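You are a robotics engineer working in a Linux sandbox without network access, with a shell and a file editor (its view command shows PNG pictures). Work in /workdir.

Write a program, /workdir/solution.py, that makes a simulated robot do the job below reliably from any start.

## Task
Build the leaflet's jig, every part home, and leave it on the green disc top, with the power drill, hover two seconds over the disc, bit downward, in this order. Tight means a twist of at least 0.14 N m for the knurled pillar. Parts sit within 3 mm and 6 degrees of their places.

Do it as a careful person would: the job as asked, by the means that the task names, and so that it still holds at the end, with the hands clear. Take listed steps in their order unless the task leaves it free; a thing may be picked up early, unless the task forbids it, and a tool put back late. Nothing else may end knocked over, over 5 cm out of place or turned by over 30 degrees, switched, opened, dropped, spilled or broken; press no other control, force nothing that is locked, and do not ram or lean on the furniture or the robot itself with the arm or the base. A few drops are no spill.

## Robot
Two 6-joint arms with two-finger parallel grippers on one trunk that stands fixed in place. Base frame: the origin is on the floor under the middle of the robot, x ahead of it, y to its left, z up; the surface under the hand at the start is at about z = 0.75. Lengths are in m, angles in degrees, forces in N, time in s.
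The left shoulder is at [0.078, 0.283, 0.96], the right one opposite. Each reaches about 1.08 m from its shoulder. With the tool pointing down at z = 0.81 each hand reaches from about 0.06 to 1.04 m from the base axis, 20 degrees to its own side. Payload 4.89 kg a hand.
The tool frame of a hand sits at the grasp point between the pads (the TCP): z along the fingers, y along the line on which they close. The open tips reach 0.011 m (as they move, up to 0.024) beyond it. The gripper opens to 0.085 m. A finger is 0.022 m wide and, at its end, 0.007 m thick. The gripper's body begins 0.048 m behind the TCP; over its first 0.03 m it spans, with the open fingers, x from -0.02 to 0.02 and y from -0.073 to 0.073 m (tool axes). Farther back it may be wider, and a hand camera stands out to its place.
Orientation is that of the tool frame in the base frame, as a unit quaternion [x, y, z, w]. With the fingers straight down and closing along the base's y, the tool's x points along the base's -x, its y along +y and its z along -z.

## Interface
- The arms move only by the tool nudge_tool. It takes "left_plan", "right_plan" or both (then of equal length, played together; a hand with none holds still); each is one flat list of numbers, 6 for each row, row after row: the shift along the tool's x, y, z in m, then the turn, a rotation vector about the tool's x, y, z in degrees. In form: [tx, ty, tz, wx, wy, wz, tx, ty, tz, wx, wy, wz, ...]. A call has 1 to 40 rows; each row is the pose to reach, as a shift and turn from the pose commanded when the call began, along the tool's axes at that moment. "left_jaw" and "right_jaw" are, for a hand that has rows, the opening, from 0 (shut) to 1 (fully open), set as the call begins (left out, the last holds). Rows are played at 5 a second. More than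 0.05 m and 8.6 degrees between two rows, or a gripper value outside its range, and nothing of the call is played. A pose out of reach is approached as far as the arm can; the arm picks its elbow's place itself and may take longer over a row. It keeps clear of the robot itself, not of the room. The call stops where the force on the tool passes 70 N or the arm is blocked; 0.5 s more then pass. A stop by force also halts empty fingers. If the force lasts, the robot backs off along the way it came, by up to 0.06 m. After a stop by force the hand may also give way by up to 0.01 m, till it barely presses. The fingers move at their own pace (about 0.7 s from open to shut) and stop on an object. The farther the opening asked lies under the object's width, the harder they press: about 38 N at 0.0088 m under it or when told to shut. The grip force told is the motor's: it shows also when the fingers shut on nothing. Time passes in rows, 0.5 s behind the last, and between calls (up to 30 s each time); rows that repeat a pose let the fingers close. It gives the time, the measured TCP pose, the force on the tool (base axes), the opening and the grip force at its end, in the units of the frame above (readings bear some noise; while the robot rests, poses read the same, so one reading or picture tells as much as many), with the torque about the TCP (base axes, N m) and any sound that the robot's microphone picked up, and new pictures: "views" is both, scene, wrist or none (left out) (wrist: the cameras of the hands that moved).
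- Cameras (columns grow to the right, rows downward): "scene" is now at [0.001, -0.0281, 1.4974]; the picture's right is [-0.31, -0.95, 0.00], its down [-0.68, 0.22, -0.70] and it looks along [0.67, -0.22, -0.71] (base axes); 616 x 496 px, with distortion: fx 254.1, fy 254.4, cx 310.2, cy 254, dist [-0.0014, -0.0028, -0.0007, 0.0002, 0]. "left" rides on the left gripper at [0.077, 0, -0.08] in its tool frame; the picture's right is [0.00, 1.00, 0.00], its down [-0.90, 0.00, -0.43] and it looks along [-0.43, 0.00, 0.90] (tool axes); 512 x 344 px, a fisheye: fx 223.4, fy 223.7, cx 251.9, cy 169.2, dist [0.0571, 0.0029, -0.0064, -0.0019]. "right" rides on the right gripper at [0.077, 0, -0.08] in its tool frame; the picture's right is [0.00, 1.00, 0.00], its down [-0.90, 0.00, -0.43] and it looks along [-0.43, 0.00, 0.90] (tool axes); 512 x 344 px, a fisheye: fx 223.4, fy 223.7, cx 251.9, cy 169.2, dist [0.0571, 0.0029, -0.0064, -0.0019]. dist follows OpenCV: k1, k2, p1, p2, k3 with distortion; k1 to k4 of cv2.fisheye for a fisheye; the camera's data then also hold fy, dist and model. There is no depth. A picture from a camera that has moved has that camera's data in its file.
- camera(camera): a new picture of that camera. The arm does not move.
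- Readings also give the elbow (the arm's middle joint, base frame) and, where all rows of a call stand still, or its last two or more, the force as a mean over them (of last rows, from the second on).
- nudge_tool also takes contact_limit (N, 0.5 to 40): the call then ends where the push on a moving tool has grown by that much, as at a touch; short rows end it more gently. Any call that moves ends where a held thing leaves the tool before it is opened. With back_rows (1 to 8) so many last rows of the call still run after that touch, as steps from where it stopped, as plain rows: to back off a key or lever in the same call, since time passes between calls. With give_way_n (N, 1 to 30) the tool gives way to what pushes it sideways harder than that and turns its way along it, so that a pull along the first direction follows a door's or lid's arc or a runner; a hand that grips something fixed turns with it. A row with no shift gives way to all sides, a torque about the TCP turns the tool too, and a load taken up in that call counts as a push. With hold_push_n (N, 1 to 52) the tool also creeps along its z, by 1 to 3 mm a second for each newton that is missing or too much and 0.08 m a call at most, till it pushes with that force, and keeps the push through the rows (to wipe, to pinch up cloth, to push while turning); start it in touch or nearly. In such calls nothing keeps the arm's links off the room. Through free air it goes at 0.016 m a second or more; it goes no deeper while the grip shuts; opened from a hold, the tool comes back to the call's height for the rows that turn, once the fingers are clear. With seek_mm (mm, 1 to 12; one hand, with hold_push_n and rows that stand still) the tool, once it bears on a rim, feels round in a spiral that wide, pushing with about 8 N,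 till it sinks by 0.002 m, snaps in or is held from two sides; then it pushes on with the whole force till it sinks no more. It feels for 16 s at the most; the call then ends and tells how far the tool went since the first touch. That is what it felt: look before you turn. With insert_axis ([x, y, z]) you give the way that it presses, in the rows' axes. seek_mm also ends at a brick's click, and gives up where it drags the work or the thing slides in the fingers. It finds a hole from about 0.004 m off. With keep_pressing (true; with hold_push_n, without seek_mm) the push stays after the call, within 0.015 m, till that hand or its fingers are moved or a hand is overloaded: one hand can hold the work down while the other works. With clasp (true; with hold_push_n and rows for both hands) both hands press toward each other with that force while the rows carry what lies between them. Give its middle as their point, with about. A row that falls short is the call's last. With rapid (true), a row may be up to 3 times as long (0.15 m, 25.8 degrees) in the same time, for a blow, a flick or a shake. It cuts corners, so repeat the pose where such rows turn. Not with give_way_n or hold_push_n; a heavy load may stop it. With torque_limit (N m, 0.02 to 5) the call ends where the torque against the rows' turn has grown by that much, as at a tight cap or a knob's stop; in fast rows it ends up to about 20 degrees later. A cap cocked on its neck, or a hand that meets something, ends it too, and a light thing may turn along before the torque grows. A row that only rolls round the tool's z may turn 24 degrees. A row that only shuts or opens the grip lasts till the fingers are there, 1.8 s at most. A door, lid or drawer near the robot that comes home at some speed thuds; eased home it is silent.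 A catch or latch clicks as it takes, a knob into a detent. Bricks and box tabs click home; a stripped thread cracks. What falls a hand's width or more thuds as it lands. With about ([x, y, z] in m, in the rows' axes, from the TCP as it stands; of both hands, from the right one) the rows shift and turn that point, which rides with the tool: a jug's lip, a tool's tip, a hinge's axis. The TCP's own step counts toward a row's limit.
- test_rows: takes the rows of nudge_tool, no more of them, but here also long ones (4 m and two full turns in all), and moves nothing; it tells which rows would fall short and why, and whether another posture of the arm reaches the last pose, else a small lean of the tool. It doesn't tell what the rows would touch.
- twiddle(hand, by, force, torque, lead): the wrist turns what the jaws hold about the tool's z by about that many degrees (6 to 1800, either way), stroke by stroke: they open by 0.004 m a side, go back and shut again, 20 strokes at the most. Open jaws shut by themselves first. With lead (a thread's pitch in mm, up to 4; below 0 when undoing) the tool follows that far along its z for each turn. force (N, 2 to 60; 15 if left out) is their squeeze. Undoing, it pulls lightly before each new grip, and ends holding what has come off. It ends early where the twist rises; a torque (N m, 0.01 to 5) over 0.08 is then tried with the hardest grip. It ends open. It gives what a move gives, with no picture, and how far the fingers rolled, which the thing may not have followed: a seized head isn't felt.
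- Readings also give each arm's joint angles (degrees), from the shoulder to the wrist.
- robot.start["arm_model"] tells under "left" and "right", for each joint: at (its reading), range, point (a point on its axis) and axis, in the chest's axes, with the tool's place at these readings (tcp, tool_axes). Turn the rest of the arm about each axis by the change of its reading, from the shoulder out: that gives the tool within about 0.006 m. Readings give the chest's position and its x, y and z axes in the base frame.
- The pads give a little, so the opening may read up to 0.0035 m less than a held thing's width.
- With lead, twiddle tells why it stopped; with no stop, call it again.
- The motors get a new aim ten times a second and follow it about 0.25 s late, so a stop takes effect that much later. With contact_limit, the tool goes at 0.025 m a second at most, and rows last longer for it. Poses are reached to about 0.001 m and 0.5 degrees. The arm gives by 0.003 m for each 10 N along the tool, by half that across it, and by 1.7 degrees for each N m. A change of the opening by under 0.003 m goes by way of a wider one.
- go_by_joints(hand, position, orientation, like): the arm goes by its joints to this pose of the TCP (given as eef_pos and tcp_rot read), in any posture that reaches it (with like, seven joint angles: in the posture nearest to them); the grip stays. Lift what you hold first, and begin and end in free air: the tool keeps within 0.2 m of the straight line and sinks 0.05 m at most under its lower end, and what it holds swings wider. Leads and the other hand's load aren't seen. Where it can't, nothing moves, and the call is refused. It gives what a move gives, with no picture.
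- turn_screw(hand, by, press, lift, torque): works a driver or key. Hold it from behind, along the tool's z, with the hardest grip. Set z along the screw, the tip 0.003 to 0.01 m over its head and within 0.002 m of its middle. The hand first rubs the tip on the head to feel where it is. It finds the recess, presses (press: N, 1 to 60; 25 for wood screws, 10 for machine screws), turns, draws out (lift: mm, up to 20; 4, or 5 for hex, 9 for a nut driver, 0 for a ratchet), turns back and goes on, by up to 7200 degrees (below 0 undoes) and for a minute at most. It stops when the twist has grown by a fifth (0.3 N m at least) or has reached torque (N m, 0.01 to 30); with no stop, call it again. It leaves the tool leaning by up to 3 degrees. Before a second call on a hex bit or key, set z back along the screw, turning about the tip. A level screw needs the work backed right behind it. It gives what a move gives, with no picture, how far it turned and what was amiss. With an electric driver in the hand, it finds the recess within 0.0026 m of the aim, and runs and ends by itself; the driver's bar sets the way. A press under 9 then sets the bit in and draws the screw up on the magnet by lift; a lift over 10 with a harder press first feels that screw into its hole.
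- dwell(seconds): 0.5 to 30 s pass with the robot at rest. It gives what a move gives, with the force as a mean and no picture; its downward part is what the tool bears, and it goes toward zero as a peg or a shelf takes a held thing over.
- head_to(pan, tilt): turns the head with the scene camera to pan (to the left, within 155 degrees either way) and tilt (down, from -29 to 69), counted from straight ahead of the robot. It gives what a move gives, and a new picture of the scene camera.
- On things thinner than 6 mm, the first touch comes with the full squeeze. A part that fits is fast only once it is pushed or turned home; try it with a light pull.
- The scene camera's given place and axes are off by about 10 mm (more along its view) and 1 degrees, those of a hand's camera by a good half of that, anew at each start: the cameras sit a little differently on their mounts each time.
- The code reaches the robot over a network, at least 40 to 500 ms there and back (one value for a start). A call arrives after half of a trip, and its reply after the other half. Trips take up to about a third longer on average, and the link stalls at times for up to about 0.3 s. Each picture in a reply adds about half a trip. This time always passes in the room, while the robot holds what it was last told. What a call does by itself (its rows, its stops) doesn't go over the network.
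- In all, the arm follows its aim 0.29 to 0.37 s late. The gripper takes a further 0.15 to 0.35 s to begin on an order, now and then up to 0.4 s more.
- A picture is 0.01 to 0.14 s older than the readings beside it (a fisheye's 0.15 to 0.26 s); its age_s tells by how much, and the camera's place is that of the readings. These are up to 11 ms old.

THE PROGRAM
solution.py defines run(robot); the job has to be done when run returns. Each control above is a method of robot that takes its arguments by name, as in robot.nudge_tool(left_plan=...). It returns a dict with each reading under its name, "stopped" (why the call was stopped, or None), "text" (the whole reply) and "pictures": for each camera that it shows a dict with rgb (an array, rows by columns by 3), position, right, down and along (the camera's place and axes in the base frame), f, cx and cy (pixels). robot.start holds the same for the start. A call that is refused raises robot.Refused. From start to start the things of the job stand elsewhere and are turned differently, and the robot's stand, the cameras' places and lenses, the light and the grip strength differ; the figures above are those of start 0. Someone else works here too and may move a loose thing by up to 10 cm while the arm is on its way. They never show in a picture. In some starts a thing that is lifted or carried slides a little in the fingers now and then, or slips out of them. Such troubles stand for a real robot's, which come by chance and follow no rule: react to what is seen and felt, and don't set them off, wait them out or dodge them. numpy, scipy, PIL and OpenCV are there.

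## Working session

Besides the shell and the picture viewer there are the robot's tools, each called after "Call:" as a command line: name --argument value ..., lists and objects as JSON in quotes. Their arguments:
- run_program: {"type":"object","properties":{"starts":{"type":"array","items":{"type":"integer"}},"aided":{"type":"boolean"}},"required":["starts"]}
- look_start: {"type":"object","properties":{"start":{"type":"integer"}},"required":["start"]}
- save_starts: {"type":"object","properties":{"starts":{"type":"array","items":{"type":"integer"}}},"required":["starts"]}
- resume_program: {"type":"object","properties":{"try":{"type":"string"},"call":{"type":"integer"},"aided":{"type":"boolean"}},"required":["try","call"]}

Start 0 reads:
time_s: 0.0
left_eef_pos: [0.4487, 0.3356, 1.245]
left_tcp_rot: [0.0, 1.0, 0.0, 0.0]
left_wrist_force: [1.0, -0.5, 0.1]
left_ft_torque: [0.02, -0.02, 0.02]
left_width: 0.0853
left_grasp_force: 0.1
left_joint angles: [-7.4, -13.6, 0.0, 86.7, 73.1, 90.0, -7.4]
left_elbow: [-0.0381, 0.3993, 1.3718]
right_eef_pos: [0.384, -0.054, 1.2072]
right_tcp_rot: [0.0, 1.0, 0.001, 0.0]
right_wrist_force: [-0.2, -0.1, -0.2]
right_ft_torque: [-0.01, -0.01, 0.01]
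right_width: 0.0854
right_grasp_force: 0.1
right_joint angles: [32.5, -2.3, 0.0, 82.9, 80.6, 90.0, 32.6]
right_elbow: [0.0414, -0.4234, 1.3864]
chest position: [-0.0, -0.0001, 0.9599]
chest axes: [[1.0, 0.0, 0.0], [0.0, 1.0, 0.0], [0.0, 0.0, 1.0]]
head pan, tilt: [-17.9, 45.6]
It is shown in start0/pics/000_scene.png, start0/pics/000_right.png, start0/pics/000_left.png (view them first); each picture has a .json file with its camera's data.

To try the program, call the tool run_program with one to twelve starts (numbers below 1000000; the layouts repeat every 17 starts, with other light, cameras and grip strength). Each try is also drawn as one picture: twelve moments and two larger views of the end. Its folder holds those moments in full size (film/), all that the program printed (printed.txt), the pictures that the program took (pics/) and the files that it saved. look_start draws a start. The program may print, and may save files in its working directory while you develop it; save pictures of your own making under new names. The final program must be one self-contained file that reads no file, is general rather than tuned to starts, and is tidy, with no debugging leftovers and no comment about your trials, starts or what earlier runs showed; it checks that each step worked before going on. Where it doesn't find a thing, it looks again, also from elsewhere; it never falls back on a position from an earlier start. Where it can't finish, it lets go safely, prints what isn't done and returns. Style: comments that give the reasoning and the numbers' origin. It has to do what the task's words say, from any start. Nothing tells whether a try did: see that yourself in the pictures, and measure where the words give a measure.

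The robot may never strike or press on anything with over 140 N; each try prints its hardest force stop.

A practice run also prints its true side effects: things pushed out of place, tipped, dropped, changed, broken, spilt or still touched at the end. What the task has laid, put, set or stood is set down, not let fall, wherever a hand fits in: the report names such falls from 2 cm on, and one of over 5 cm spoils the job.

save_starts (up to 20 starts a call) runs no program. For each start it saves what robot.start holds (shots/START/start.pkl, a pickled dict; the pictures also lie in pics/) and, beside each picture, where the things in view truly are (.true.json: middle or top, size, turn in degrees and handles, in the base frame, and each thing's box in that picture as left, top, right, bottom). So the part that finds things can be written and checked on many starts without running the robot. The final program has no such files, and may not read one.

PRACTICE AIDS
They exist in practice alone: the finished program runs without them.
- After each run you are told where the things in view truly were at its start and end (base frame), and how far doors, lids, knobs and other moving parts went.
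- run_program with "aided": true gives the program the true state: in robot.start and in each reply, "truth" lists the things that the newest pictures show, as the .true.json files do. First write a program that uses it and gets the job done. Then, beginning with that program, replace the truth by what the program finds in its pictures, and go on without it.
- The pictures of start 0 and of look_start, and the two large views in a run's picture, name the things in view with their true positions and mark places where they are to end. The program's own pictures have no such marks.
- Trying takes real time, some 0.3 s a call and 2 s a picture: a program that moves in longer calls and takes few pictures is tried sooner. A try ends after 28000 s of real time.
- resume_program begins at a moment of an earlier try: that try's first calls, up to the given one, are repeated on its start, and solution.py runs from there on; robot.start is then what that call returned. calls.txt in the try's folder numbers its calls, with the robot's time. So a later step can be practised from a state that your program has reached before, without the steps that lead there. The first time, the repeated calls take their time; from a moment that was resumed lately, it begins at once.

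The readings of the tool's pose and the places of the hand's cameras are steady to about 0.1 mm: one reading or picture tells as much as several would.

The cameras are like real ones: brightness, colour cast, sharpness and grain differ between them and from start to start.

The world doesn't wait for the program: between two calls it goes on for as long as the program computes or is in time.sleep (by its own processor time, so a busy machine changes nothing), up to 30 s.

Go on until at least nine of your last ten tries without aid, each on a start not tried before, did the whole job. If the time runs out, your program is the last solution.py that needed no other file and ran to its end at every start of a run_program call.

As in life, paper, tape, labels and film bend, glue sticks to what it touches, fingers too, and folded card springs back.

```bash
cd /workdir; ls -laR . | head -50; cat start0/pics/*.json; nproc; free -g; python3 -c "import cv2, scipy, numpy; print(cv2.__version__, scipy.__version__, numpy.__version__)"
```

```text
.:
total 16
drwxr-xr-x  4 agent agent 4096 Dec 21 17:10 .
drwxr-xr-x 22 root  root  4096 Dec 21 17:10 ..
drwxr-xr-x  2 agent agent 4096 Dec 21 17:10 pics
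drwxr-xr-x  3 agent agent 4096 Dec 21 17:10 start0

./pics:
total 8
drwxr-xr-x 2 agent agent 4096 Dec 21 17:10 .
drwxr-xr-x 4 agent agent 4096 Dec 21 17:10 ..

./start0:
total 12
drwxr-xr-x 3 agent agent 4096 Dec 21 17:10 .
drwxr-xr-x 4 agent agent 4096 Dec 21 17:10 ..
drwxr-xr-x 2 agent agent 4096 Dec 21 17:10 pics

./start0/pics:
total 952
drwxr-xr-x 2 agent agent   4096 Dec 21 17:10 .
drwxr-xr-x 3 agent agent   4096 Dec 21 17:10 ..
-rw-r--r-- 1 agent agent    270 Jan  1  1970 000_left.json
-rw-r--r-- 1 agent agent 286706 Jan  1  1970 000_left.png
-rw-r--r-- 1 agent agent    273 Jan  1  1970 000_right.json
-rw-r--r-- 1 agent agent 242580 Jan  1  1970 000_right.png
-rw-r--r-- 1 agent agent    279 Jan  1  1970 000_scene.json
-rw-r--r-- 1 agent agent 419608 Jan  1  1970 000_scene.png
{"position": [0.3711, 0.3345, 1.3255], "right": [-0.0006, 1.0, 0.0016], "down": [0.9025, -0.0, 0.4306], "along": [0.4306, 0.0017, -0.9025], "f": 223.4, "cx": 251.9, "cy": 169.2, "fy": 223.7, "dist": [0.0571, 0.0029, -0.0064, -0.0019], "model": "fisheye", "age_s": 0.176}{"position": [0.3078, -0.053, 1.2877], "right": [-0.0008, 1.0, 0.0027], "down": [0.9021, -0.0005, 0.4314], "along": [0.4314, 0.0028, -0.9021], "f": 223.4, "cx": 251.9, "cy": 169.2, "fy": 223.7, "dist": [0.0571, 0.0029, -0.0064, -0.0019], "model": "fisheye", "age_s": 0.234}{"position": [0.001, -0.0281, 1.4974], "right": [-0.3074, -0.9516, 0.0], "down": [-0.6799, 0.2197, -0.6996], "along": [0.6657, -0.2151, -0.7145], "f": 254.1, "cx": 310.2, "cy": 254.0, "fy": 254.4, "dist": [-0.0014, -0.0028, -0.0007, 0.0002, 0], "model": "radial", "age_s": 0.122}2
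               total        used        free      shared  buff/cache   available
Mem:               3           0           3           0           0           3
Swap:              0           0           0
4.12.0 1.16.1 2.3.5
```

View /workdir/start0/pics/000_scene.png

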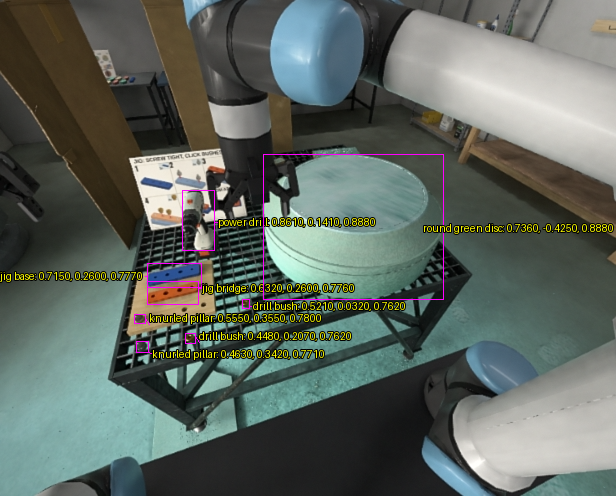

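View /workdir/start0/pics/000_right.png

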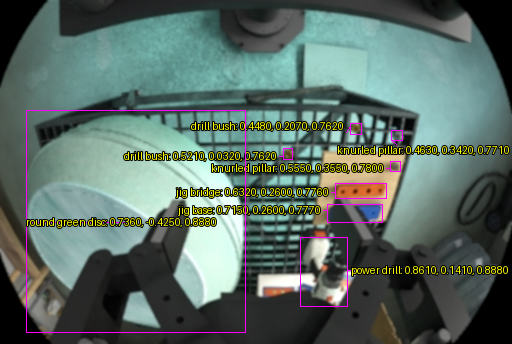

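View /workdir/start0/pics/000_left.png

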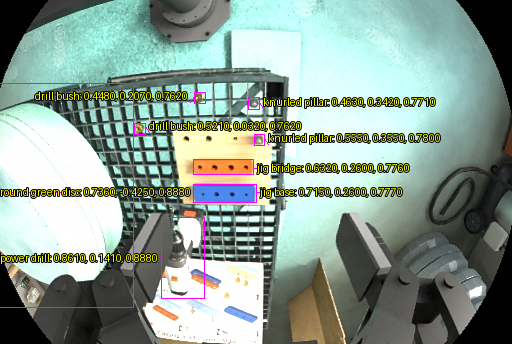

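Call:
save_starts --starts '[0,1,2,3,4,5,6,7,8,9,10,11,12,13,14,15,16]'

```text
shots/0: start.pkl, pics/000_scene.true.json, pics/000_right.true.json, pics/000_left.true.json
shots/1: start.pkl, pics/000_scene.true.json, pics/000_right.true.json, pics/000_left.true.json
shots/2: start.pkl, pics/000_scene.true.json, pics/000_right.true.json, pics/000_left.true.json
shots/3: start.pkl, pics/000_scene.true.json, pics/000_right.true.json, pics/000_left.true.json
shots/4: start.pkl, pics/000_scene.true.json, pics/000_right.true.json, pics/000_left.true.json
shots/5: start.pkl, pics/000_scene.true.json, pics/000_right.true.json, pics/000_left.true.json
shots/6: start.pkl, pics/000_scene.true.json, pics/000_right.true.json, pics/000_left.true.json
shots/7: start.pkl, pics/000_scene.true.json, pics/000_right.true.json, pics/000_left.true.json
shots/8: start.pkl, pics/000_scene.true.json, pics/000_right.true.json, pics/000_left.true.json
shots/9: start.pkl, pics/000_scene.true.json, pics/000_right.true.json, pics/000_left.true.json
shots/10: start.pkl, pics/000_scene.true.json, pics/000_right.true.json, pics/000_left.true.json
shots/11: start.pkl, pics/000_scene.true.json, pics/000_right.true.json, pics/000_left.true.json
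shots/12: start.pkl, pics/000_scene.true.json, pics/000_right.true.json, pics/000_left.true.json
shots/13: start.pkl, pics/000_scene.true.json, pics/000_right.true.json, pics/000_left.true.json
shots/14: start.pkl, pics/000_scene.true.json, pics/000_right.true.json, pics/000_left.true.json
shots/15: start.pkl, pics/000_scene.true.json, pics/000_right.true.json, pics/000_left.true.json
shots/16: start.pkl, pics/000_scene.true.json, pics/000_right.true.json, pics/000_left.true.json
```

Call:
look_start --start 1

```text
time_s: 0.0
left_eef_pos: [0.3281, 0.2071, 1.33]
left_tcp_rot: [0.0, 1.0, 0.0, 0.0]
left_wrist_force: [-0.1, 0.0, -0.1]
left_ft_torque: [0.0, -0.03, -0.02]
left_width: 0.0854
left_grasp_force: 0.0
left_joint angles: [15.4, -16.3, 0.0, 74.9, 58.6, 90.0, 15.4]
left_elbow: [-0.0562, 0.4449, 1.3696]
right_eef_pos: [0.3668, -0.1267, 1.2854]
right_tcp_rot: [0.0, 1.0, 0.0, 0.0]
right_wrist_force: [0.4, 0.3, 0.4]
right_ft_torque: [0.0, -0.02, 0.0]
right_width: 0.0851
right_grasp_force: 0.0
right_joint angles: [25.3, -8.2, 0.0, 76.2, 68.0, 90.0, 25.3]
right_elbow: [0.0016, -0.4402, 1.3813]
chest position: [-0.0001, 0.0, 0.96]
chest axes: [[1.0, 0.0, 0.0], [0.0, 1.0, 0.0], [0.0, 0.0, 1.0]]
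head pan, tilt: [-12.9, 49.3]
pictures: runs/002_start1/pics/000_scene.png, runs/002_start1/pics/000_right.png, runs/002_start1/pics/000_left.png
```

```bash
cd /workdir; cat shots/0/pics/000_scene.true.json; echo; cat shots/0/pics/000_left.true.json; echo; python3 -c "
import pickle
d=pickle.load(open('shots/0/start.pkl','rb'))
for k,v in d.items():
    if k=='pictures':
        for c,p in v.items(): print(c,{a:(b if a!='rgb' else b.shape) for a,b in p.items()})
    else: print(k,v)
"; ls shots/0/pics
```

```text
{"time_s": 0.0, "things": [{"name": "green disc top", "top": [0.735, -0.425, 0.997], "size": [0.32, 0.32], "yaw": -1.0}, {"name": "jig base", "centre": [0.715, 0.26, 0.777], "size": [0.176, 0.054, 0.014], "yaw": -90.0, "tilt": 0, "foot_top_z": [0.77, 0.784], "box": [147, 263, 201, 287]}, {"name": "jig bridge", "centre": [0.632, 0.26, 0.776], "size": [0.16, 0.04, 0.012], "yaw": -90.0, "tilt": 0, "foot_top_z": [0.77, 0.782], "box": [147, 281, 198, 304]}, {"name": "knurled pillar", "centre": [0.555, 0.355, 0.78], "size": [0.025, 0.025, 0.042], "yaw": 0.0, "tilt": 0, "foot_top_z": [0.759, 0.801], "box": [134, 314, 145, 323]}, {"name": "drill bush", "centre": [0.521, 0.032, 0.762], "size": [0.024, 0.024, 0.024], "yaw": 64.0, "tilt": 0, "foot_top_z": [0.75, 0.774], "box": [242, 299, 249, 308]}, {"name": "knurled pillar", "centre": [0.463, 0.342, 0.771], "size": [0.025, 0.025, 0.042], "yaw": 148.0, "tilt": 0, "foot_top_z": [0.75, 0.792], "box": [136, 341, 148, 352]}, {"name": "drill bush", "centre": [0.448, 0.207, 0.762], "size": [0.024, 0.024, 0.024], "yaw": -125.0, "tilt": 0, "foot_top_z": [0.75, 0.774], "box": [185, 333, 195, 343]}, {"name": "power drill", "centre": [0.861, 0.141, 0.888], "size": [0.152, 0.07, 0.183], "yaw": 173.0, "tilt": 180, "foot_top_z": [0.797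, 0.98], "handles": [[0.865, 0.14, 0.86]], "box": [182, 190, 214, 250]}, {"name": "round green disc", "centre": [0.736, -0.425, 0.888], "size": [0.673, 0.672, 0.218], "yaw": -1.0, "tilt": 0, "foot_top_z": [0.779, 0.997], "box": [263, 154, 443, 299]}]}
{"time_s": 0.0, "things": [{"name": "green disc top", "top": [0.735, -0.425, 0.997], "size": [0.32, 0.32], "yaw": -1.0}, {"name": "jig base", "centre": [0.715, 0.26, 0.777], "size": [0.176, 0.054, 0.014], "yaw": -90.0, "tilt": 0, "foot_top_z": [0.77, 0.784], "box": [193, 184, 256, 202]}, {"name": "jig bridge", "centre": [0.632, 0.26, 0.776], "size": [0.16, 0.04, 0.012], "yaw": -90.0, "tilt": 0, "foot_top_z": [0.77, 0.782], "box": [193, 159, 253, 174]}, {"name": "knurled pillar", "centre": [0.555, 0.355, 0.78], "size": [0.025, 0.025, 0.042], "yaw": 0.0, "tilt": 0, "foot_top_z": [0.759, 0.801], "box": [254, 134, 264, 145]}, {"name": "drill bush", "centre": [0.521, 0.032, 0.762], "size": [0.024, 0.024, 0.024], "yaw": 64.0, "tilt": 0, "foot_top_z": [0.75, 0.774], "box": [134, 123, 145, 134]}, {"name": "knurled pillar", "centre": [0.463, 0.342, 0.771], "size": [0.025, 0.025, 0.042], "yaw": 148.0, "tilt": 0, "foot_top_z": [0.75, 0.792], "box": [248, 97, 259, 109]}, {"name": "drill bush", "centre": [0.448, 0.207, 0.762], "size": [0.024, 0.024, 0.024], "yaw": -125.0, "tilt": 0, "foot_top_z": [0.75, 0.774], "box": [194, 92, 205, 103]}, {"name": "power drill", "centre": [0.861, 0.141, 0.888], "size": [0.152, 0.07, 0.183], "yaw": 173.0, "tilt": 180, "foot_top_z": [0.797, 0.98], "handles": [[0.865, 0.14, 0.86]], "box": [161, 217, 204, 298]}, {"name": "round green disc", "centre": [0.736, -0.425, 0.888], "size": [0.673, 0.672, 0.218], "yaw": -1.0, "tilt": 0, "foot_top_z": [0.779, 0.997], "box": [-13, 83, 133, 307]}]}
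stopped None
text time_s: 0.0
left_eef_pos: [0.4487, 0.3356, 1.245]
left_tcp_rot: [0.0, 1.0, 0.0, 0.0]
left_wrist_force: [1.0, -0.5, 0.1]
left_ft_torque: [0.02, -0.02, 0.02]
left_width: 0.0853
left_grasp_force: 0.1
left_joint angles: [-7.4, -13.6, 0.0, 86.7, 73.1, 90.0, -7.4]
left_elbow: [-0.0381, 0.3993, 1.3718]
right_eef_pos: [0.384, -0.054, 1.2072]
right_tcp_rot: [0.0, 1.0, 0.001, 0.0]
right_wrist_force: [-0.2, -0.1, -0.2]
right_ft_torque: [-0.01, -0.01, 0.01]
right_width: 0.0854
right_grasp_force: 0.1
right_joint angles: [32.5, -2.3, 0.0, 82.9, 80.6, 90.0, 32.6]
right_elbow: [0.0414, -0.4234, 1.3864]
chest position: [-0.0, -0.0001, 0.9599]
chest axes: [[1.0, 0.0, 0.0], [0.0, 1.0, 0.0], [0.0, 0.0, 1.0]]
head pan, tilt: [-17.9, 45.6]
time_s 0.0
left_eef_pos [0.4487, 0.3356, 1.245]
left_tcp_rot [0.0, 1.0, 0.0, 0.0]
left_wrist_force [1.0, -0.5, 0.1]
left_ft_torque [0.02, -0.02, 0.02]
left_width 0.0853
left_grasp_force 0.1
left_joint angles [-7.4, -13.6, 0.0, 86.7, 73.1, 90.0, -7.4]
left_elbow [-0.0381, 0.3993, 1.3718]
right_eef_pos [0.384, -0.054, 1.2072]
right_tcp_rot [0.0, 1.0, 0.001, 0.0]
right_wrist_force [-0.2, -0.1, -0.2]
right_ft_torque [-0.01, -0.01, 0.01]
right_width 0.0854
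right_grasp_force 0.1
right_joint angles [32.5, -2.3, 0.0, 82.9, 80.6, 90.0, 32.6]
right_elbow [0.0414, -0.4234, 1.3864]
chest position [-0.0, -0.0001, 0.9599]
chest axes [[1.0, 0.0, 0.0], [0.0, 1.0, 0.0], [0.0, 0.0, 1.0]]
head pan, tilt [-17.9, 45.6]
scene {'position': array([ 1.0000e-03, -2.8100e-02,  1.4974e+00]), 'right': array([-0.3074, -0.9516,  0.    ]), 'down': array([-0.6799,  0.2197, -0.6996]), 'along': array([ 0.6657, -0.2151, -0.7145]), 'f': 254.1, 'cx': 310.2, 'cy': 254.0, 'fy': 254.4, 'dist': array([-0.0014, -0.0028, -0.0007,  0.0002,  0.    ]), 'model': 'radial', 'age_s': 0.122, 'rgb': (496, 616, 3)}
right {'position': array([ 0.3078, -0.053 ,  1.2877]), 'right': array([-8.0e-04,  1.0e+00,  2.7e-03]), 'down': array([ 9.021e-01, -5.000e-04,  4.314e-01]), 'along': array([ 0.4314,  0.0028, -0.9021]), 'f': 223.4, 'cx': 251.9, 'cy': 169.2, 'fy': 223.7, 'dist': array([ 0.0571,  0.0029, -0.0064, -0.0019]), 'model': 'fisheye', 'age_s': 0.234, 'rgb': (344, 512, 3)}
left {'position': array([0.3711, 0.3345, 1.3255]), 'right': array([-6.0e-04,  1.0e+00,  1.6e-03]), 'down': array([ 0.9025, -0.    ,  0.4306]), 'along': array([ 0.4306,  0.0017, -0.9025]), 'f': 223.4, 'cx': 251.9, 'cy': 169.2, 'fy': 223.7, 'dist': array([ 0.0571,  0.0029, -0.0064, -0.0019]), 'model': 'fisheye', 'age_s': 0.176, 'rgb': (344, 512, 3)}
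arm_model {'left': {'at': [-7.43, -13.64, 0.0, 86.72, 73.09, 90.0, -7.43], 'range': [[-170.0, 170.0], [-95.0, 112.0], [0.0, 0.0], [2.0, 164.0], [-66.0, 273.0], [-170.0, 170.0], [-175.0, 175.0]], 'point': [[0.06, 0.42, 0.0], [0.0778, 0.2832, 0.0], [0.0778, 0.2832, 0.0], [-0.0385, 0.4001, 0.413], [0.3334, 0.4486, 0.5271], [0.3498, 0.3226, 0.5271], [0.449, 0.3356, 0.4271]], 'axis': [[0.0, 0.0, -1.0], [-0.1293, 0.9916, 0.0], [0.0, 0.0, 0.0], [-0.1293, 0.9916, 0.0], [0.1293, -0.9916, 0.0], [0.9916, 0.1293, 0.0001], [-0.0001, 0.0, 1.0]], 'slides': [False, False, False, False, False, False, False], 'tcp': [0.449, 0.3356, 0.2851], 'tool_axes': [[-1.0, 0.0001, -0.0001], [0.0001, 1.0, 0.0], [0.0001, 0.0, -1.0]]}, 'right': {'at': [32.55, -2.31, 0.0, 82.87, 80.63, 89.98, 32.55], 'range': [[-170.0, 170.0], [-95.0, 112.0], [0.0, 0.0], [2.0, 164.0], [-66.0, 273.0], [-170.0, 170.0], [-175.0, 175.0]], 'point': [[0.06, -0.42, 0.0], [-0.0142, -0.3037, 0.0], [-0.0142, -0.3037, 0.0], [0.0418, -0.4233, 0.4247], [0.3678, -0.2153, 0.489], [0.2994, -0.1082, 0.489], [0.3838, -0.0543, 0.3891]], 'axis': [[0.0, 0.0, 1.0], [-0.538, 0.843, 0.0], [0.0, 0.0, 0.0], [-0.538, 0.843, 0.0], [0.538, -0.843, 0.0], [-0.843, -0.538, -0.0012], [0.0009, 0.0009, -1.0]], 'slides': [False, False, False, False, False, False, False], 'tcp': [0.3839, -0.0542, 0.247], 'tool_axes': [[-1.0, 0.0001, -0.0009], [0.0001, 1.0, 0.0009], [0.0009, 0.0009, -1.0]]}}
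000_left.json
000_left.png
000_left.true.json
000_right.json
000_right.png
000_right.true.json
000_scene.json
000_scene.png
000_scene.true.json
```

View /workdir/runs/002_start1/pics/000_scene.png

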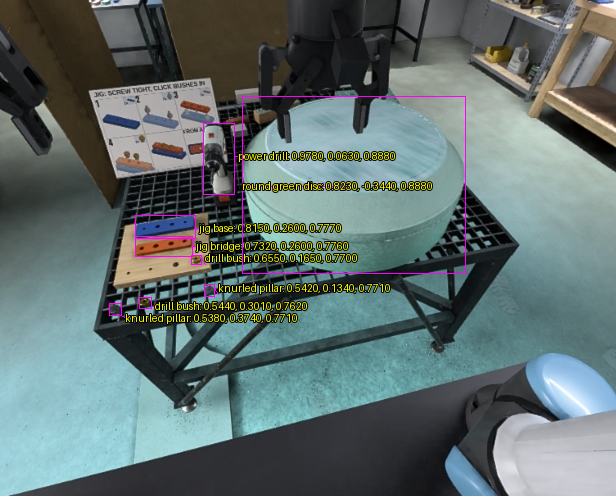

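```bash
cd /workdir; python3 -c "
import json,pickle,cv2,numpy as np
for s in range(17):
    T={}
    d=pickle.load(open(f'shots/{s}/start.pkl','rb'))
    print('==',s,d['left_eef_pos'],d['right_eef_pos'],d['head pan, tilt'],d['scene']['position'] if 'scene' in d else '')
    seen=set()
    for c in ['scene','left','right']:
        for t in json.load(open(f'shots/{s}/pics/000_{c}.true.json'))['things']:
            k=(t['name'],tuple(t.get('centre',t.get('top'))))
            if k in seen: continue
            seen.add(k)
            print('  ',t['name'],t.get('centre',t.get('top')),t['size'],t['yaw'],t.get('tilt'),t.get('foot_top_z'),t.get('handles',''))
ims=[cv2.imread(f'shots/{s}/pics/000_scene.png') for s in range(17)]
ims.append(ims[0]*0)
for k in range(3):
    m=np.vstack([np.hstack(ims[k*6+r*3:k*6+r*3+3]) for r in range(2)])
    cv2.imwrite(f'pics/m{k}.png',m)
"
```

```text
== 0 [0.4487, 0.3356, 1.245] [0.384, -0.054, 1.2072] [-17.9, 45.6] 
   green disc top [0.735, -0.425, 0.997] [0.32, 0.32] -1.0 None None 
   jig base [0.715, 0.26, 0.777] [0.176, 0.054, 0.014] -90.0 0 [0.77, 0.784] 
   jig bridge [0.632, 0.26, 0.776] [0.16, 0.04, 0.012] -90.0 0 [0.77, 0.782] 
   knurled pillar [0.555, 0.355, 0.78] [0.025, 0.025, 0.042] 0.0 0 [0.759, 0.801] 
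   drill bush [0.521, 0.032, 0.762] [0.024, 0.024, 0.024] 64.0 0 [0.75, 0.774] 
   knurled pillar [0.463, 0.342, 0.771] [0.025, 0.025, 0.042] 148.0 0 [0.75, 0.792] 
   drill bush [0.448, 0.207, 0.762] [0.024, 0.024, 0.024] -125.0 0 [0.75, 0.774] 
   power drill [0.861, 0.141, 0.888] [0.152, 0.07, 0.183] 173.0 180 [0.797, 0.98] [[0.865, 0.14, 0.86]]
   round green disc [0.736, -0.425, 0.888] [0.673, 0.672, 0.218] -1.0 0 [0.779, 0.997] 
== 1 [0.3281, 0.2071, 1.33] [0.3668, -0.1267, 1.2854] [-12.9, 49.3] 
   green disc top [0.822, -0.344, 0.997] [0.32, 0.32] 1.0 None None 
   jig base [0.815, 0.26, 0.777] [0.176, 0.054, 0.014] -90.0 0 [0.77, 0.784] 
   jig bridge [0.732, 0.26, 0.776] [0.16, 0.04, 0.012] -90.0 0 [0.77, 0.782] 
   knurled pillar [0.542, 0.134, 0.771] [0.025, 0.025, 0.042] -170.0 0 [0.75, 0.792] 
   drill bush [0.544, 0.301, 0.762] [0.024, 0.024, 0.024] 20.0 0 [0.75, 0.774] 
   knurled pillar [0.538, 0.374, 0.771] [0.025, 0.025, 0.042] 143.0 0 [0.75, 0.792] 
   drill bush [0.655, 0.165, 0.77] [0.024, 0.024, 0.024] 0.0 0 [0.758, 0.782] 
   power drill [0.978, 0.063, 0.888] [0.152, 0.07, 0.183] 176.0 180 [0.797, 0.98] [[0.982, 0.062, 0.86]]
   round green disc [0.823, -0.344, 0.888] [0.673, 0.672, 0.218] 1.0 0 [0.779, 0.997] 
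== 2 [0.3443, 0.179, 1.3119] [0.3598, -0.1447, 1.2855] [-21.3, 44.9] 
   green disc top [0.824, -0.497, 0.997] [0.32, 0.32] 1.0 None None 
   jig base [0.815, 0.21, 0.777] [0.176, 0.054, 0.014] -90.0 0 [0.77, 0.784] 
   jig bridge [0.732, 0.21, 0.776] [0.16, 0.04, 0.012] -90.0 0 [0.77, 0.782] 
   knurled pillar [0.655, 0.305, 0.78] [0.025, 0.025, 0.042] 0.0 0 [0.759, 0.801] 
   drill bush [0.558, 0.302, 0.762] [0.024, 0.024, 0.024] -72.0 0 [0.75, 0.774] 
   knurled pillar [0.588, 0.068, 0.771] [0.025, 0.025, 0.042] -81.0 0 [0.75, 0.792] 
   drill bush [0.655, 0.115, 0.77] [0.024, 0.024, 0.024] 0.0 0 [0.758, 0.782] 
   power drill [1.003, 0.042, 0.888] [0.152, 0.07, 0.183] 157.0 180 [0.797, 0.98] [[1.006, 0.04, 0.86]]
   round green disc [0.824, -0.497, 0.888] [0.673, 0.672, 0.218] 1.0 0 [0.779, 0.997] 
== 3 [0.3258, 0.2109, 1.3085] [0.3768, -0.0927, 1.2488] [-20.7, 45.6] 
   green disc top [0.754, -0.404, 0.997] [0.32, 0.32] 2.0 None None 
   jig base [0.765, 0.26, 0.777] [0.176, 0.054, 0.014] -90.0 0 [0.77, 0.784] 
   jig bridge [0.682, 0.26, 0.776] [0.16, 0.04, 0.012] -90.0 0 [0.77, 0.782] 
   knurled pillar [0.526, 0.236, 0.771] [0.025, 0.025, 0.042] -79.0 0 [0.75, 0.792] 
   drill bush [0.605, 0.225, 0.77] [0.024, 0.024, 0.024] 0.0 0 [0.758, 0.782] 
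   knurled pillar [0.505, 0.09, 0.771] [0.025, 0.025, 0.042] 124.0 0 [0.75, 0.792] 
   drill bush [0.516, 0.313, 0.762] [0.024, 0.024, 0.024] 115.0 0 [0.75, 0.774] 
   power drill [0.851, 0.038, 0.888] [0.152, 0.07, 0.183] 151.0 180 [0.797, 0.98] [[0.855, 0.036, 0.86]]
   round green disc [0.755, -0.404, 0.888] [0.673, 0.672, 0.218] 2.0 0 [0.779, 0.997] 
== 4 [0.3737, 0.104, 1.2848] [0.3589, -0.1474, 1.2806] [-11.9, 45.6] 
   green disc top [0.811, -0.526, 0.997] [0.32, 0.32] -2.0 None None 
   jig base [0.815, 0.11, 0.777] [0.176, 0.054, 0.014] -90.0 0 [0.77, 0.784] 
   jig bridge [0.732, 0.11, 0.776] [0.16, 0.04, 0.012] -90.0 0 [0.77, 0.782] 
   knurled pillar [0.616, -0.095, 0.771] [0.025, 0.025, 0.042] -62.0 0 [0.75, 0.792] 
   drill bush [0.585, 0.076, 0.762] [0.024, 0.024, 0.024] -20.0 0 [0.75, 0.774] 
   knurled pillar [0.536, 0.203, 0.771] [0.025, 0.025, 0.042] 114.0 0 [0.75, 0.792] 
   drill bush [0.655, 0.015, 0.77] [0.024, 0.024, 0.024] 0.0 0 [0.758, 0.782] 
   power drill [0.968, -0.051, 0.888] [0.152, 0.07, 0.183] 165.0 180 [0.797, 0.98] [[0.972, -0.052, 0.86]]
   round green disc [0.812, -0.526, 0.888] [0.673, 0.672, 0.218] -2.0 0 [0.779, 0.997] 
== 5 [0.482, 0.2861, 1.2429] [0.3768, -0.0929, 1.2512] [-17.6, 42.3] 
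   green disc top [0.878, -0.462, 0.997] [0.32, 0.32] 2.0 None None 
   jig base [0.865, 0.21, 0.777] [0.176, 0.054, 0.014] -90.0 0 [0.77, 0.784] 
   jig bridge [0.782, 0.21, 0.776] [0.16, 0.04, 0.012] -90.0 0 [0.77, 0.782] 
   knurled pillar [0.596, 0.313, 0.771] [0.025, 0.025, 0.042] 152.0 0 [0.75, 0.792] 
   drill bush [0.636, 0.18, 0.762] [0.024, 0.024, 0.024] -162.0 0 [0.75, 0.774] 
   knurled pillar [0.705, 0.245, 0.78] [0.025, 0.025, 0.042] 0.0 0 [0.759, 0.801] 
   drill bush [0.71, 0.033, 0.762] [0.024, 0.024, 0.024] 155.0 0 [0.75, 0.774] 
   power drill [1.03, -0.005, 0.888] [0.152, 0.07, 0.183] 148.0 180 [0.797, 0.98] [[1.033, -0.007, 0.86]]
   round green disc [0.878, -0.462, 0.888] [0.673, 0.672, 0.218] 2.0 0 [0.779, 0.997] 
== 6 [0.4227, 0.2153, 1.2558] [0.379, -0.0837, 1.2768] [-21.2, 47.5] 
   green disc top [0.712, -0.388, 0.997] [0.32, 0.32] 0.0 None None 
   jig base [0.715, 0.26, 0.777] [0.176, 0.054, 0.014] -90.0 0 [0.77, 0.784] 
   jig bridge [0.632, 0.26, 0.776] [0.16, 0.04, 0.012] -90.0 0 [0.77, 0.782] 
   knurled pillar [0.554, 0.035, 0.771] [0.025, 0.025, 0.042] 152.0 0 [0.75, 0.792] 
   drill bush [0.477, 0.119, 0.762] [0.024, 0.024, 0.024] 41.0 0 [0.75, 0.774] 
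   knurled pillar [0.469, 0.288, 0.771] [0.025, 0.025, 0.042] -160.0 0 [0.75, 0.792] 
   drill bush [0.555, 0.165, 0.77] [0.024, 0.024, 0.024] 0.0 0 [0.758, 0.782] 
   power drill [0.806, 0.046, 0.888] [0.152, 0.07, 0.183] 164.0 180 [0.797, 0.98] [[0.81, 0.045, 0.86]]
   round green disc [0.713, -0.388, 0.888] [0.673, 0.672, 0.218] 0.0 0 [0.779, 0.997] Traceback (most recent call last):
  File "<string>", line 13, in <module>
    print('  ',t['name'],t.get('centre',t.get('top')),t['size'],t['yaw'],t.get('tilt'),t.get('foot_top_z'),t.get('handles',''))
                                                      ~^^^^^^^^
KeyError: 'size'
```

View /workdir/pics/m0.png

```text
The path /workdir/pics/m0.png does not exist. Please provide a valid path.
```

```bash
cd /workdir; python3 -c "
import json,pickle,cv2,numpy as np
for s in range(6,17):
    T={}
    d=pickle.load(open(f'shots/{s}/start.pkl','rb'))
    print('==',s,d['left_eef_pos'],d['right_eef_pos'],d['head pan, tilt'],d['scene']['position'] if 'scene' in d else '')
    seen=set()
    for c in ['scene','left','right']:
        for t in json.load(open(f'shots/{s}/pics/000_{c}.true.json'))['things']:
            k=(t['name'],tuple(t.get('centre',t.get('top',[]))))
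            if k in seen: continue
            seen.add(k)
            if 'size' not in t: print('  ',t); continue
            print('  ',t['name'],t.get('centre',t.get('top')),t['yaw'],t.get('tilt'),t.get('foot_top_z'),t.get('handles',''))
ims=[cv2.imread(f'shots/{s}/pics/000_scene.png') for s in range(17)]
ims.append(ims[0]*0)
for k in range(3):
    m=np.vstack([np.hstack(ims[k*6+r*3:k*6+r*3+3]) for r in range(2)])
    cv2.imwrite(f'pics/m{k}.png',m)
"
```

```text
== 6 [0.4227, 0.2153, 1.2558] [0.379, -0.0837, 1.2768] [-21.2, 47.5] 
   green disc top [0.712, -0.388, 0.997] 0.0 None None 
   jig base [0.715, 0.26, 0.777] -90.0 0 [0.77, 0.784] 
   jig bridge [0.632, 0.26, 0.776] -90.0 0 [0.77, 0.782] 
   knurled pillar [0.554, 0.035, 0.771] 152.0 0 [0.75, 0.792] 
   drill bush [0.477, 0.119, 0.762] 41.0 0 [0.75, 0.774] 
   knurled pillar [0.469, 0.288, 0.771] -160.0 0 [0.75, 0.792] 
   drill bush [0.555, 0.165, 0.77] 0.0 0 [0.758, 0.782] 
   power drill [0.806, 0.046, 0.888] 164.0 180 [0.797, 0.98] [[0.81, 0.045, 0.86]]
   round green disc [0.713, -0.388, 0.888] 0.0 0 [0.779, 0.997] 
   {'name': 'drill chuck', 'centre': [0.686, 0.081, 0.948], 'moves': 'turns', 'axis': [-0.96, 0.28, 0.0], 'pivot': [0.702, 0.076, 0.948], 'now': 0.0, 'shut_open': [0.0, 360.0], 'box': [200, 221, 215, 251]}
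== 7 [0.4358, 0.1865, 1.2527] [0.368, -0.1233, 1.2968] [-19.6, 49.3] 
   green disc top [0.754, -0.417, 0.997] -2.0 None None 
   jig base [0.765, 0.21, 0.777] -90.0 0 [0.77, 0.784] 
   jig bridge [0.682, 0.21, 0.776] -90.0 0 [0.77, 0.782] 
   knurled pillar [0.53, 0.329, 0.771] 73.0 0 [0.75, 0.792] 
   drill bush [0.641, 0.039, 0.762] -147.0 0 [0.75, 0.774] 
   knurled pillar [0.605, 0.245, 0.78] 0.0 0 [0.759, 0.801] 
   drill bush [0.494, 0.125, 0.762] -157.0 0 [0.75, 0.774] 
   power drill [0.988, 0.011, 0.888] -164.0 180 [0.797, 0.98] [[0.992, 0.013, 0.86]]
   round green disc [0.754, -0.417, 0.888] -2.0 0 [0.779, 0.997] 
== 8 [0.3644, 0.1328, 1.32] [0.3665, -0.1275, 1.2944] [-19.2, 42.5] 
   green disc top [0.836, -0.462, 0.997] 0.0 None None 
   jig base [0.815, 0.16, 0.777] -90.0 0 [0.77, 0.784] 
   jig bridge [0.732, 0.16, 0.776] -90.0 0 [0.77, 0.782] 
   knurled pillar [0.655, 0.255, 0.78] 0.0 0 [0.759, 0.801] 
   drill bush [0.543, 0.099, 0.762] 2.0 0 [0.75, 0.774] 
   knurled pillar [0.552, 0.145, 0.771] -159.0 0 [0.75, 0.792] 
   drill bush [0.578, -0.082, 0.762] 64.0 0 [0.75, 0.774] 
   power drill [1.02, -0.025, 0.888] 150.0 180 [0.797, 0.98] [[1.024, -0.027, 0.86]]
   round green disc [0.836, -0.462, 0.888] 0.0 0 [0.779, 0.997] 
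== 9 [0.418, 0.2236, 1.2695] [0.461, -0.1104, 1.2069] [-16.8, 44.4] 
   green disc top [0.775, -0.36, 0.997] 3.0 None None 
   jig base [0.765, 0.26, 0.777] -90.0 0 [0.77, 0.784] 
   jig bridge [0.682, 0.26, 0.776] -90.0 0 [0.77, 0.782] 
   knurled pillar [0.605, 0.355, 0.78] 0.0 0 [0.759, 0.801] 
   drill bush [0.546, 0.061, 0.762] -2.0 0 [0.75, 0.774] 
   knurled pillar [0.605, 0.295, 0.78] 0.0 0 [0.759, 0.801] 
   drill bush [0.505, 0.187, 0.762] -106.0 0 [0.75, 0.774] 
   power drill [0.956, 0.083, 0.888] -164.0 180 [0.797, 0.98] [[0.96, 0.084, 0.86]]
   round green disc [0.775, -0.36, 0.888] 3.0 0 [0.779, 0.997] 
== 10 [0.4078, 0.2419, 1.2639] [0.3717, -0.1119, 1.2794] [-18.1, 45.4] 
   green disc top [0.764, -0.382, 0.997] 1.0 None None 
   jig base [0.765, 0.26, 0.777] -90.0 0 [0.77, 0.784] 
   jig bridge [0.682, 0.26, 0.776] -90.0 0 [0.77, 0.782] 
   knurled pillar [0.514, 0.24, 0.771] 105.0 0 [0.75, 0.792] 
   drill bush [0.529, 0.07, 0.762] -48.0 0 [0.75, 0.774] 
   knurled pillar [0.605, 0.295, 0.78] 0.0 0 [0.759, 0.801] 
   drill bush [0.505, 0.356, 0.762] 32.0 0 [0.75, 0.774] 
   power drill [0.951, 0.043, 0.888] 161.0 180 [0.797, 0.98] [[0.954, 0.042, 0.86]]
   round green disc [0.764, -0.382, 0.888] 1.0 0 [0.779, 0.997] 
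== 11 [0.4004, 0.254, 1.298] [0.3844, -0.0516, 1.2071] [-16.8, 45.5] 
   green disc top [0.756, -0.433, 0.997] 2.0 None None 
   jig base [0.765, 0.26, 0.777] -90.0 0 [0.77, 0.784] 
   jig bridge [0.682, 0.26, 0.776] -90.0 0 [0.77, 0.782] 
   knurled pillar [0.489, 0.335, 0.771] -150.0 0 [0.75, 0.792] 
   drill bush [0.527, 0.142, 0.762] 80.0 0 [0.75, 0.774] 
   knurled pillar [0.511, 0.402, 0.771] 26.0 0 [0.75, 0.792] 
   drill bush [0.5, 0.193, 0.762] -101.0 0 [0.75, 0.774] 
   power drill [0.918, 0.062, 0.888] 176.0 180 [0.797, 0.98] [[0.922, 0.061, 0.86]]
   round green disc [0.757, -0.433, 0.888] 2.0 0 [0.779, 0.997] 
== 12 [0.508, 0.2371, 1.2271] [0.3625, -0.1381, 1.2808] [-20.0, 46.2] 
   green disc top [0.768, -0.463, 0.997] 5.0 None None 
   jig base [0.765, 0.21, 0.777] -90.0 0 [0.77, 0.784] 
   jig bridge [0.682, 0.21, 0.776] -90.0 0 [0.77, 0.782] 
   knurled pillar [0.503, 0.338, 0.771] 106.0 0 [0.75, 0.792] 
   drill bush [0.605, 0.175, 0.77] 0.0 0 [0.758, 0.782] 
   knurled pillar [0.501, 0.27, 0.771] -58.0 0 [0.75, 0.792] 
   drill bush [0.526, 0.155, 0.762] 54.0 0 [0.75, 0.774] 
   power drill [0.934, 0.031, 0.888] -176.0 180 [0.797, 0.98] [[0.938, 0.031, 0.86]]
   round green disc [0.769, -0.463, 0.888] 5.0 0 [0.779, 0.997] 
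== 13 [0.4399, 0.3476, 1.242] [0.3758, -0.0975, 1.2366] [-15.1, 44.9] 
   green disc top [0.765, -0.35, 0.997] 0.0 None None 
   jig base [0.765, 0.31, 0.777] -90.0 0 [0.77, 0.784] 
   jig bridge [0.682, 0.31, 0.776] -90.0 0 [0.77, 0.782] 
   knurled pillar [0.605, 0.405, 0.78] 0.0 0 [0.759, 0.801] 
   drill bush [0.565, 0.117, 0.762] -20.0 0 [0.75, 0.774] 
   knurled pillar [0.524, 0.328, 0.771] -4.0 0 [0.75, 0.792] 
   drill bush [0.523, 0.28, 0.762] -147.0 0 [0.75, 0.774] 
   power drill [0.976, 0.104, 0.888] 147.0 180 [0.797, 0.98] [[0.98, 0.102, 0.86]]
   round green disc [0.766, -0.35, 0.888] 0.0 0 [0.779, 0.997] 
== 14 [0.4274, 0.2056, 1.2379] [0.4476, -0.1561, 1.2412] [-16.7, 50.2] 
   green disc top [0.831, -0.414, 0.997] 0.0 None None 
   jig base [0.815, 0.26, 0.777] -90.0 0 [0.77, 0.784] 
   jig bridge [0.732, 0.26, 0.776] -90.0 0 [0.77, 0.782] 
   knurled pillar [0.655, 0.355, 0.78] 0.0 0 [0.759, 0.801] 
   drill bush [0.573, 0.27, 0.762] 156.0 0 [0.75, 0.774] 
   knurled pillar [0.655, 0.295, 0.78] 0.0 0 [0.759, 0.801] 
   drill bush [0.581, 0.127, 0.762] 143.0 0 [0.75, 0.774] 
   power drill [0.856, 0.017, 0.888] 147.0 180 [0.797, 0.98] [[0.859, 0.015, 0.86]]
   round green disc [0.832, -0.414, 0.888] 0.0 0 [0.779, 0.997] 
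== 15 [0.4105, 0.2378, 1.2784] [0.3602, -0.1439, 1.2787] [-22.0, 52.4] 
   green disc top [0.757, -0.474, 0.997] 2.0 None None 
   jig base [0.765, 0.21, 0.777] -90.0 0 [0.77, 0.784] 
   jig bridge [0.682, 0.21, 0.776] -90.0 0 [0.77, 0.782] 
   knurled pillar [0.503, 0.287, 0.771] 108.0 0 [0.75, 0.792] 
   drill bush [0.533, 0.223, 0.762] 114.0 0 [0.75, 0.774] 
   knurled pillar [0.605, 0.245, 0.78] 0.0 0 [0.759, 0.801] 
   drill bush [0.501, -0.046, 0.762] 50.0 0 [0.75, 0.774] 
   power drill [0.866, -0.059, 0.888] 177.0 180 [0.797, 0.98] [[0.87, -0.06, 0.86]]
   round green disc [0.757, -0.474, 0.888] 2.0 0 [0.779, 0.997] 
== 16 [0.3427, 0.1821, 1.3356] [0.3798, -0.0801, 1.2624] [-20.7, 50.8] 
   green disc top [0.731, -0.406, 0.997] -4.0 None None 
   jig base [0.715, 0.26, 0.777] -90.0 0 [0.77, 0.784] 
   jig bridge [0.632, 0.26, 0.776] -90.0 0 [0.77, 0.782] 
   knurled pillar [0.457, 0.247, 0.771] 10.0 0 [0.75, 0.792] 
   drill bush [0.458, 0.086, 0.762] 87.0 0 [0.75, 0.774] 
   knurled pillar [0.555, 0.295, 0.78] 0.0 0 [0.759, 0.801] 
   drill bush [0.446, 0.295, 0.762] 72.0 0 [0.75, 0.774] 
   power drill [0.925, 0.015, 0.888] 174.0 180 [0.797, 0.98] [[0.929, 0.014, 0.86]]
   round green disc [0.731, -0.406, 0.888] -4.0 0 [0.779, 0.997] 
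```

View /workdir/pics/m0.png

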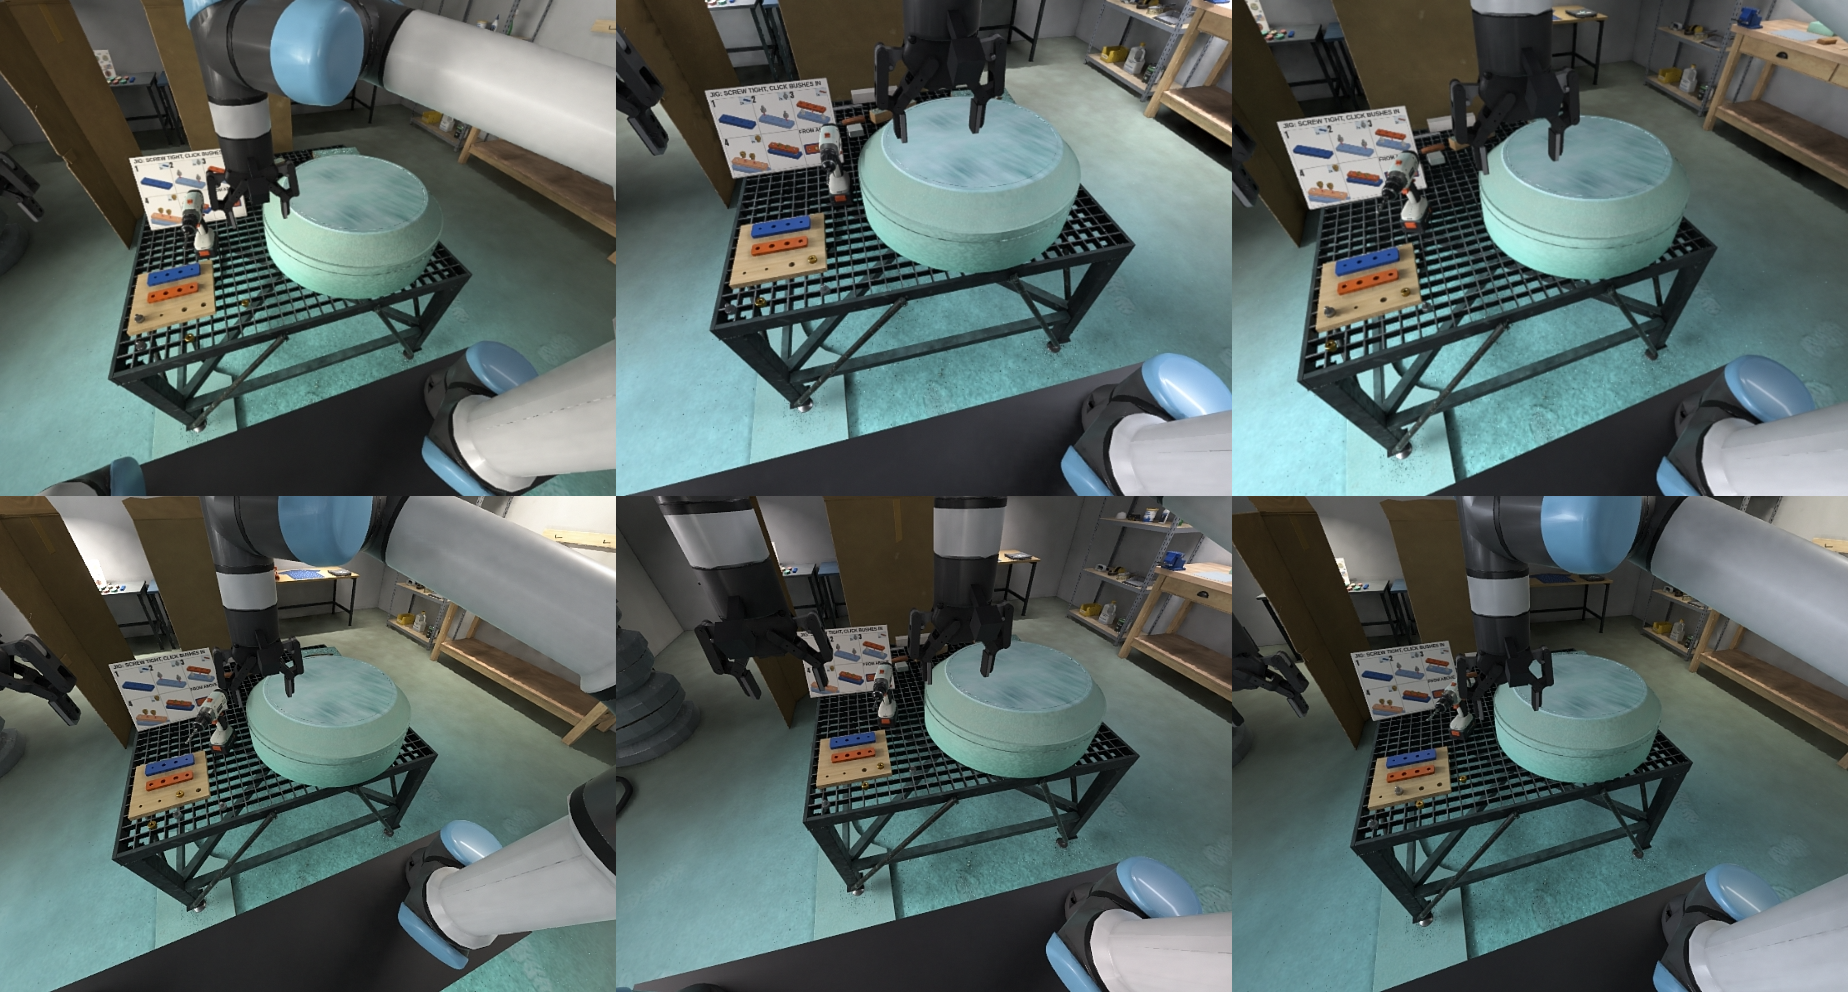

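```bash
mkdir -p /workdir/dev; cd /workdir; cat > dev/lib0.py <<'EOF'
import numpy as np, cv2, pickle
from scipy.spatial.transform import Rotation as Rot

DOWN = np.array([[-1.,0,0],[0,1,0],[0,0,-1]])
def rz(d): return Rot.from_euler('z', d, degrees=True).as_matrix()
def ry(d): return Rot.from_euler('y', d, degrees=True).as_matrix()
def rx(d): return Rot.from_euler('x', d, degrees=True).as_matrix()
CAM_AT = np.array([0.077,0,-0.08]); CAM_ALONG=np.array([-0.43,0,0.9025])

class Bot:
    def __init__(s, robot):
        s.r = robot; s.last = robot.start; s.n=0; s.log=[]
    def call(s, name, **k):
        out = getattr(s.r, name)(**k)
        if 'left_eef_pos' in out: s.last = out
        return out
    def pose(s, h):
        return np.array(s.last[h+'_eef_pos']), Rot.from_quat(s.last[h+'_tcp_rot']).as_matrix()
    def rows(s, h, way, step=0.045, turn=8.0):
        p0,R0 = s.pose(h); p,R = p0,R0; rows=[]
        for q,Q in way:
            q=np.array(q,float); Q = R if Q is None else Q
            rv = Rot.from_matrix(R.T@Q).as_rotvec()
            n = max(1,int(np.ceil(max(np.linalg.norm(q-p)/step, np.degrees(np.linalg.norm(rv))/turn))))
            for i in range(1,n+1):
                pi = p+(q-p)*i/n; Ri = R@Rot.from_rotvec(rv*i/n).as_matrix()
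                rows.append((pi,Ri))
            p,R=q,Q
        return rows
    def flat(s,h,rows,base=None):
        p0,R0 = base or s.pose(h)
        return [float(v) for p,R in rows for v in (*(R0.T@(p-p0)), *Rot.from_matrix(R0.T@R).as_rotvec(degrees=True))]
    def go(s,h,way,jaw=None,step=0.045,turn=8.0,hold=0,**k):
        rows = s.rows(h,way,step,turn); rows += [rows[-1]]*hold
        views=k.pop('views',None)
        while rows:
            n=20 if len(rows)>20 else len(rows)
            part,rows = rows[:n],rows[n:]
            a={h+'_plan':s.flat(h,part)}
            if jaw is not None: a[h+'_jaw']=float(jaw)
            if views and not rows: a['views']=views
            out=s.call('nudge_tool',**a,**k)
            if out['stopped']:
                print('STOP',out['stopped']); break
        return out
    def shot(s,c,tag=''):
        out=s.call('camera',camera=c)
        pic=out['pictures'][c]
        s.log.append((tag,c,pic,{k:v for k,v in s.last.items() if k not in('pictures','text')},out.get('truth')))
        return pic
    def save(s): pickle.dump(s.log,open('log.pkl','wb'))
    def look(s,h,target,dist,R):
        p=np.array(target)-R@(CAM_AT+CAM_ALONG*dist)
        return p,R
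def things(out,name): return [t for t in out['truth'] if t['name']==name]
EOF
cat > dev/ex1.py <<'EOF'
def run(robot):
    b=Bot(robot); st=robot.start
    print(st['truth'])
    T=st['truth']
    if isinstance(T,dict): T=T['things']
    base=np.array([t for t in T if t['name']=='jig base'][0]['centre'])
    drill=np.array([t for t in T if t['name']=='power drill'][0]['centre'])
    h='left'
    # leaflet
    for tgt,d,R in [((base[0]+0.33,base[1],0.88),0.36,ry(-30)@DOWN),((base[0]+0.33,base[1]+0.05,0.88),0.25,rz(-10)@ry(-35)@DOWN)]:
        p,R=b.look(h,tgt,d,R); print(p)
        o=b.go(h,[(p,R)],hold=2); print(o['text'])
        b.shot(h,'leaflet')
    b.go(h,[((base[0],base[1],1.05),DOWN)])
    for tgt,d,R in [(base+[-0.04,0,0],0.2,ry(25)@DOWN),(base+[-0.06,0,0],0.2,DOWN),(base+[-0.16,0.095,0],0.17,DOWN),((0.463,0.342,0.77),0.16,DOWN),((0.448,0.207,0.76),0.16,DOWN),((0.448,0.207,0.76),0.16,ry(-40)@DOWN),((0.463,0.342,0.77),0.16,ry(-40)@DOWN)]:
        p,R=b.look(h,tgt,d,R); print(p)
        o=b.go(h,[(p,R)],hold=2); print(b.pose(h)[0])
        b.shot(h,'parts')
    b.go(h,[((base[0]-0.1,base[1],1.05),DOWN)])
    for tgt,d,R in [(drill,0.3,rz(-70)@ry(-40)@DOWN),(drill,0.3,rz(-30)@ry(-20)@DOWN)]:
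        p,R=b.look(h,tgt,d,R); print(p)
        o=b.go(h,[(p,R)],hold=2); print(b.pose(h)[0])
        b.shot(h,'drill')
    print(b.log[-1][-1])
    b.save()
EOF
cat dev/lib0.py dev/ex1.py > solution.py
```

```text
(no output)
```

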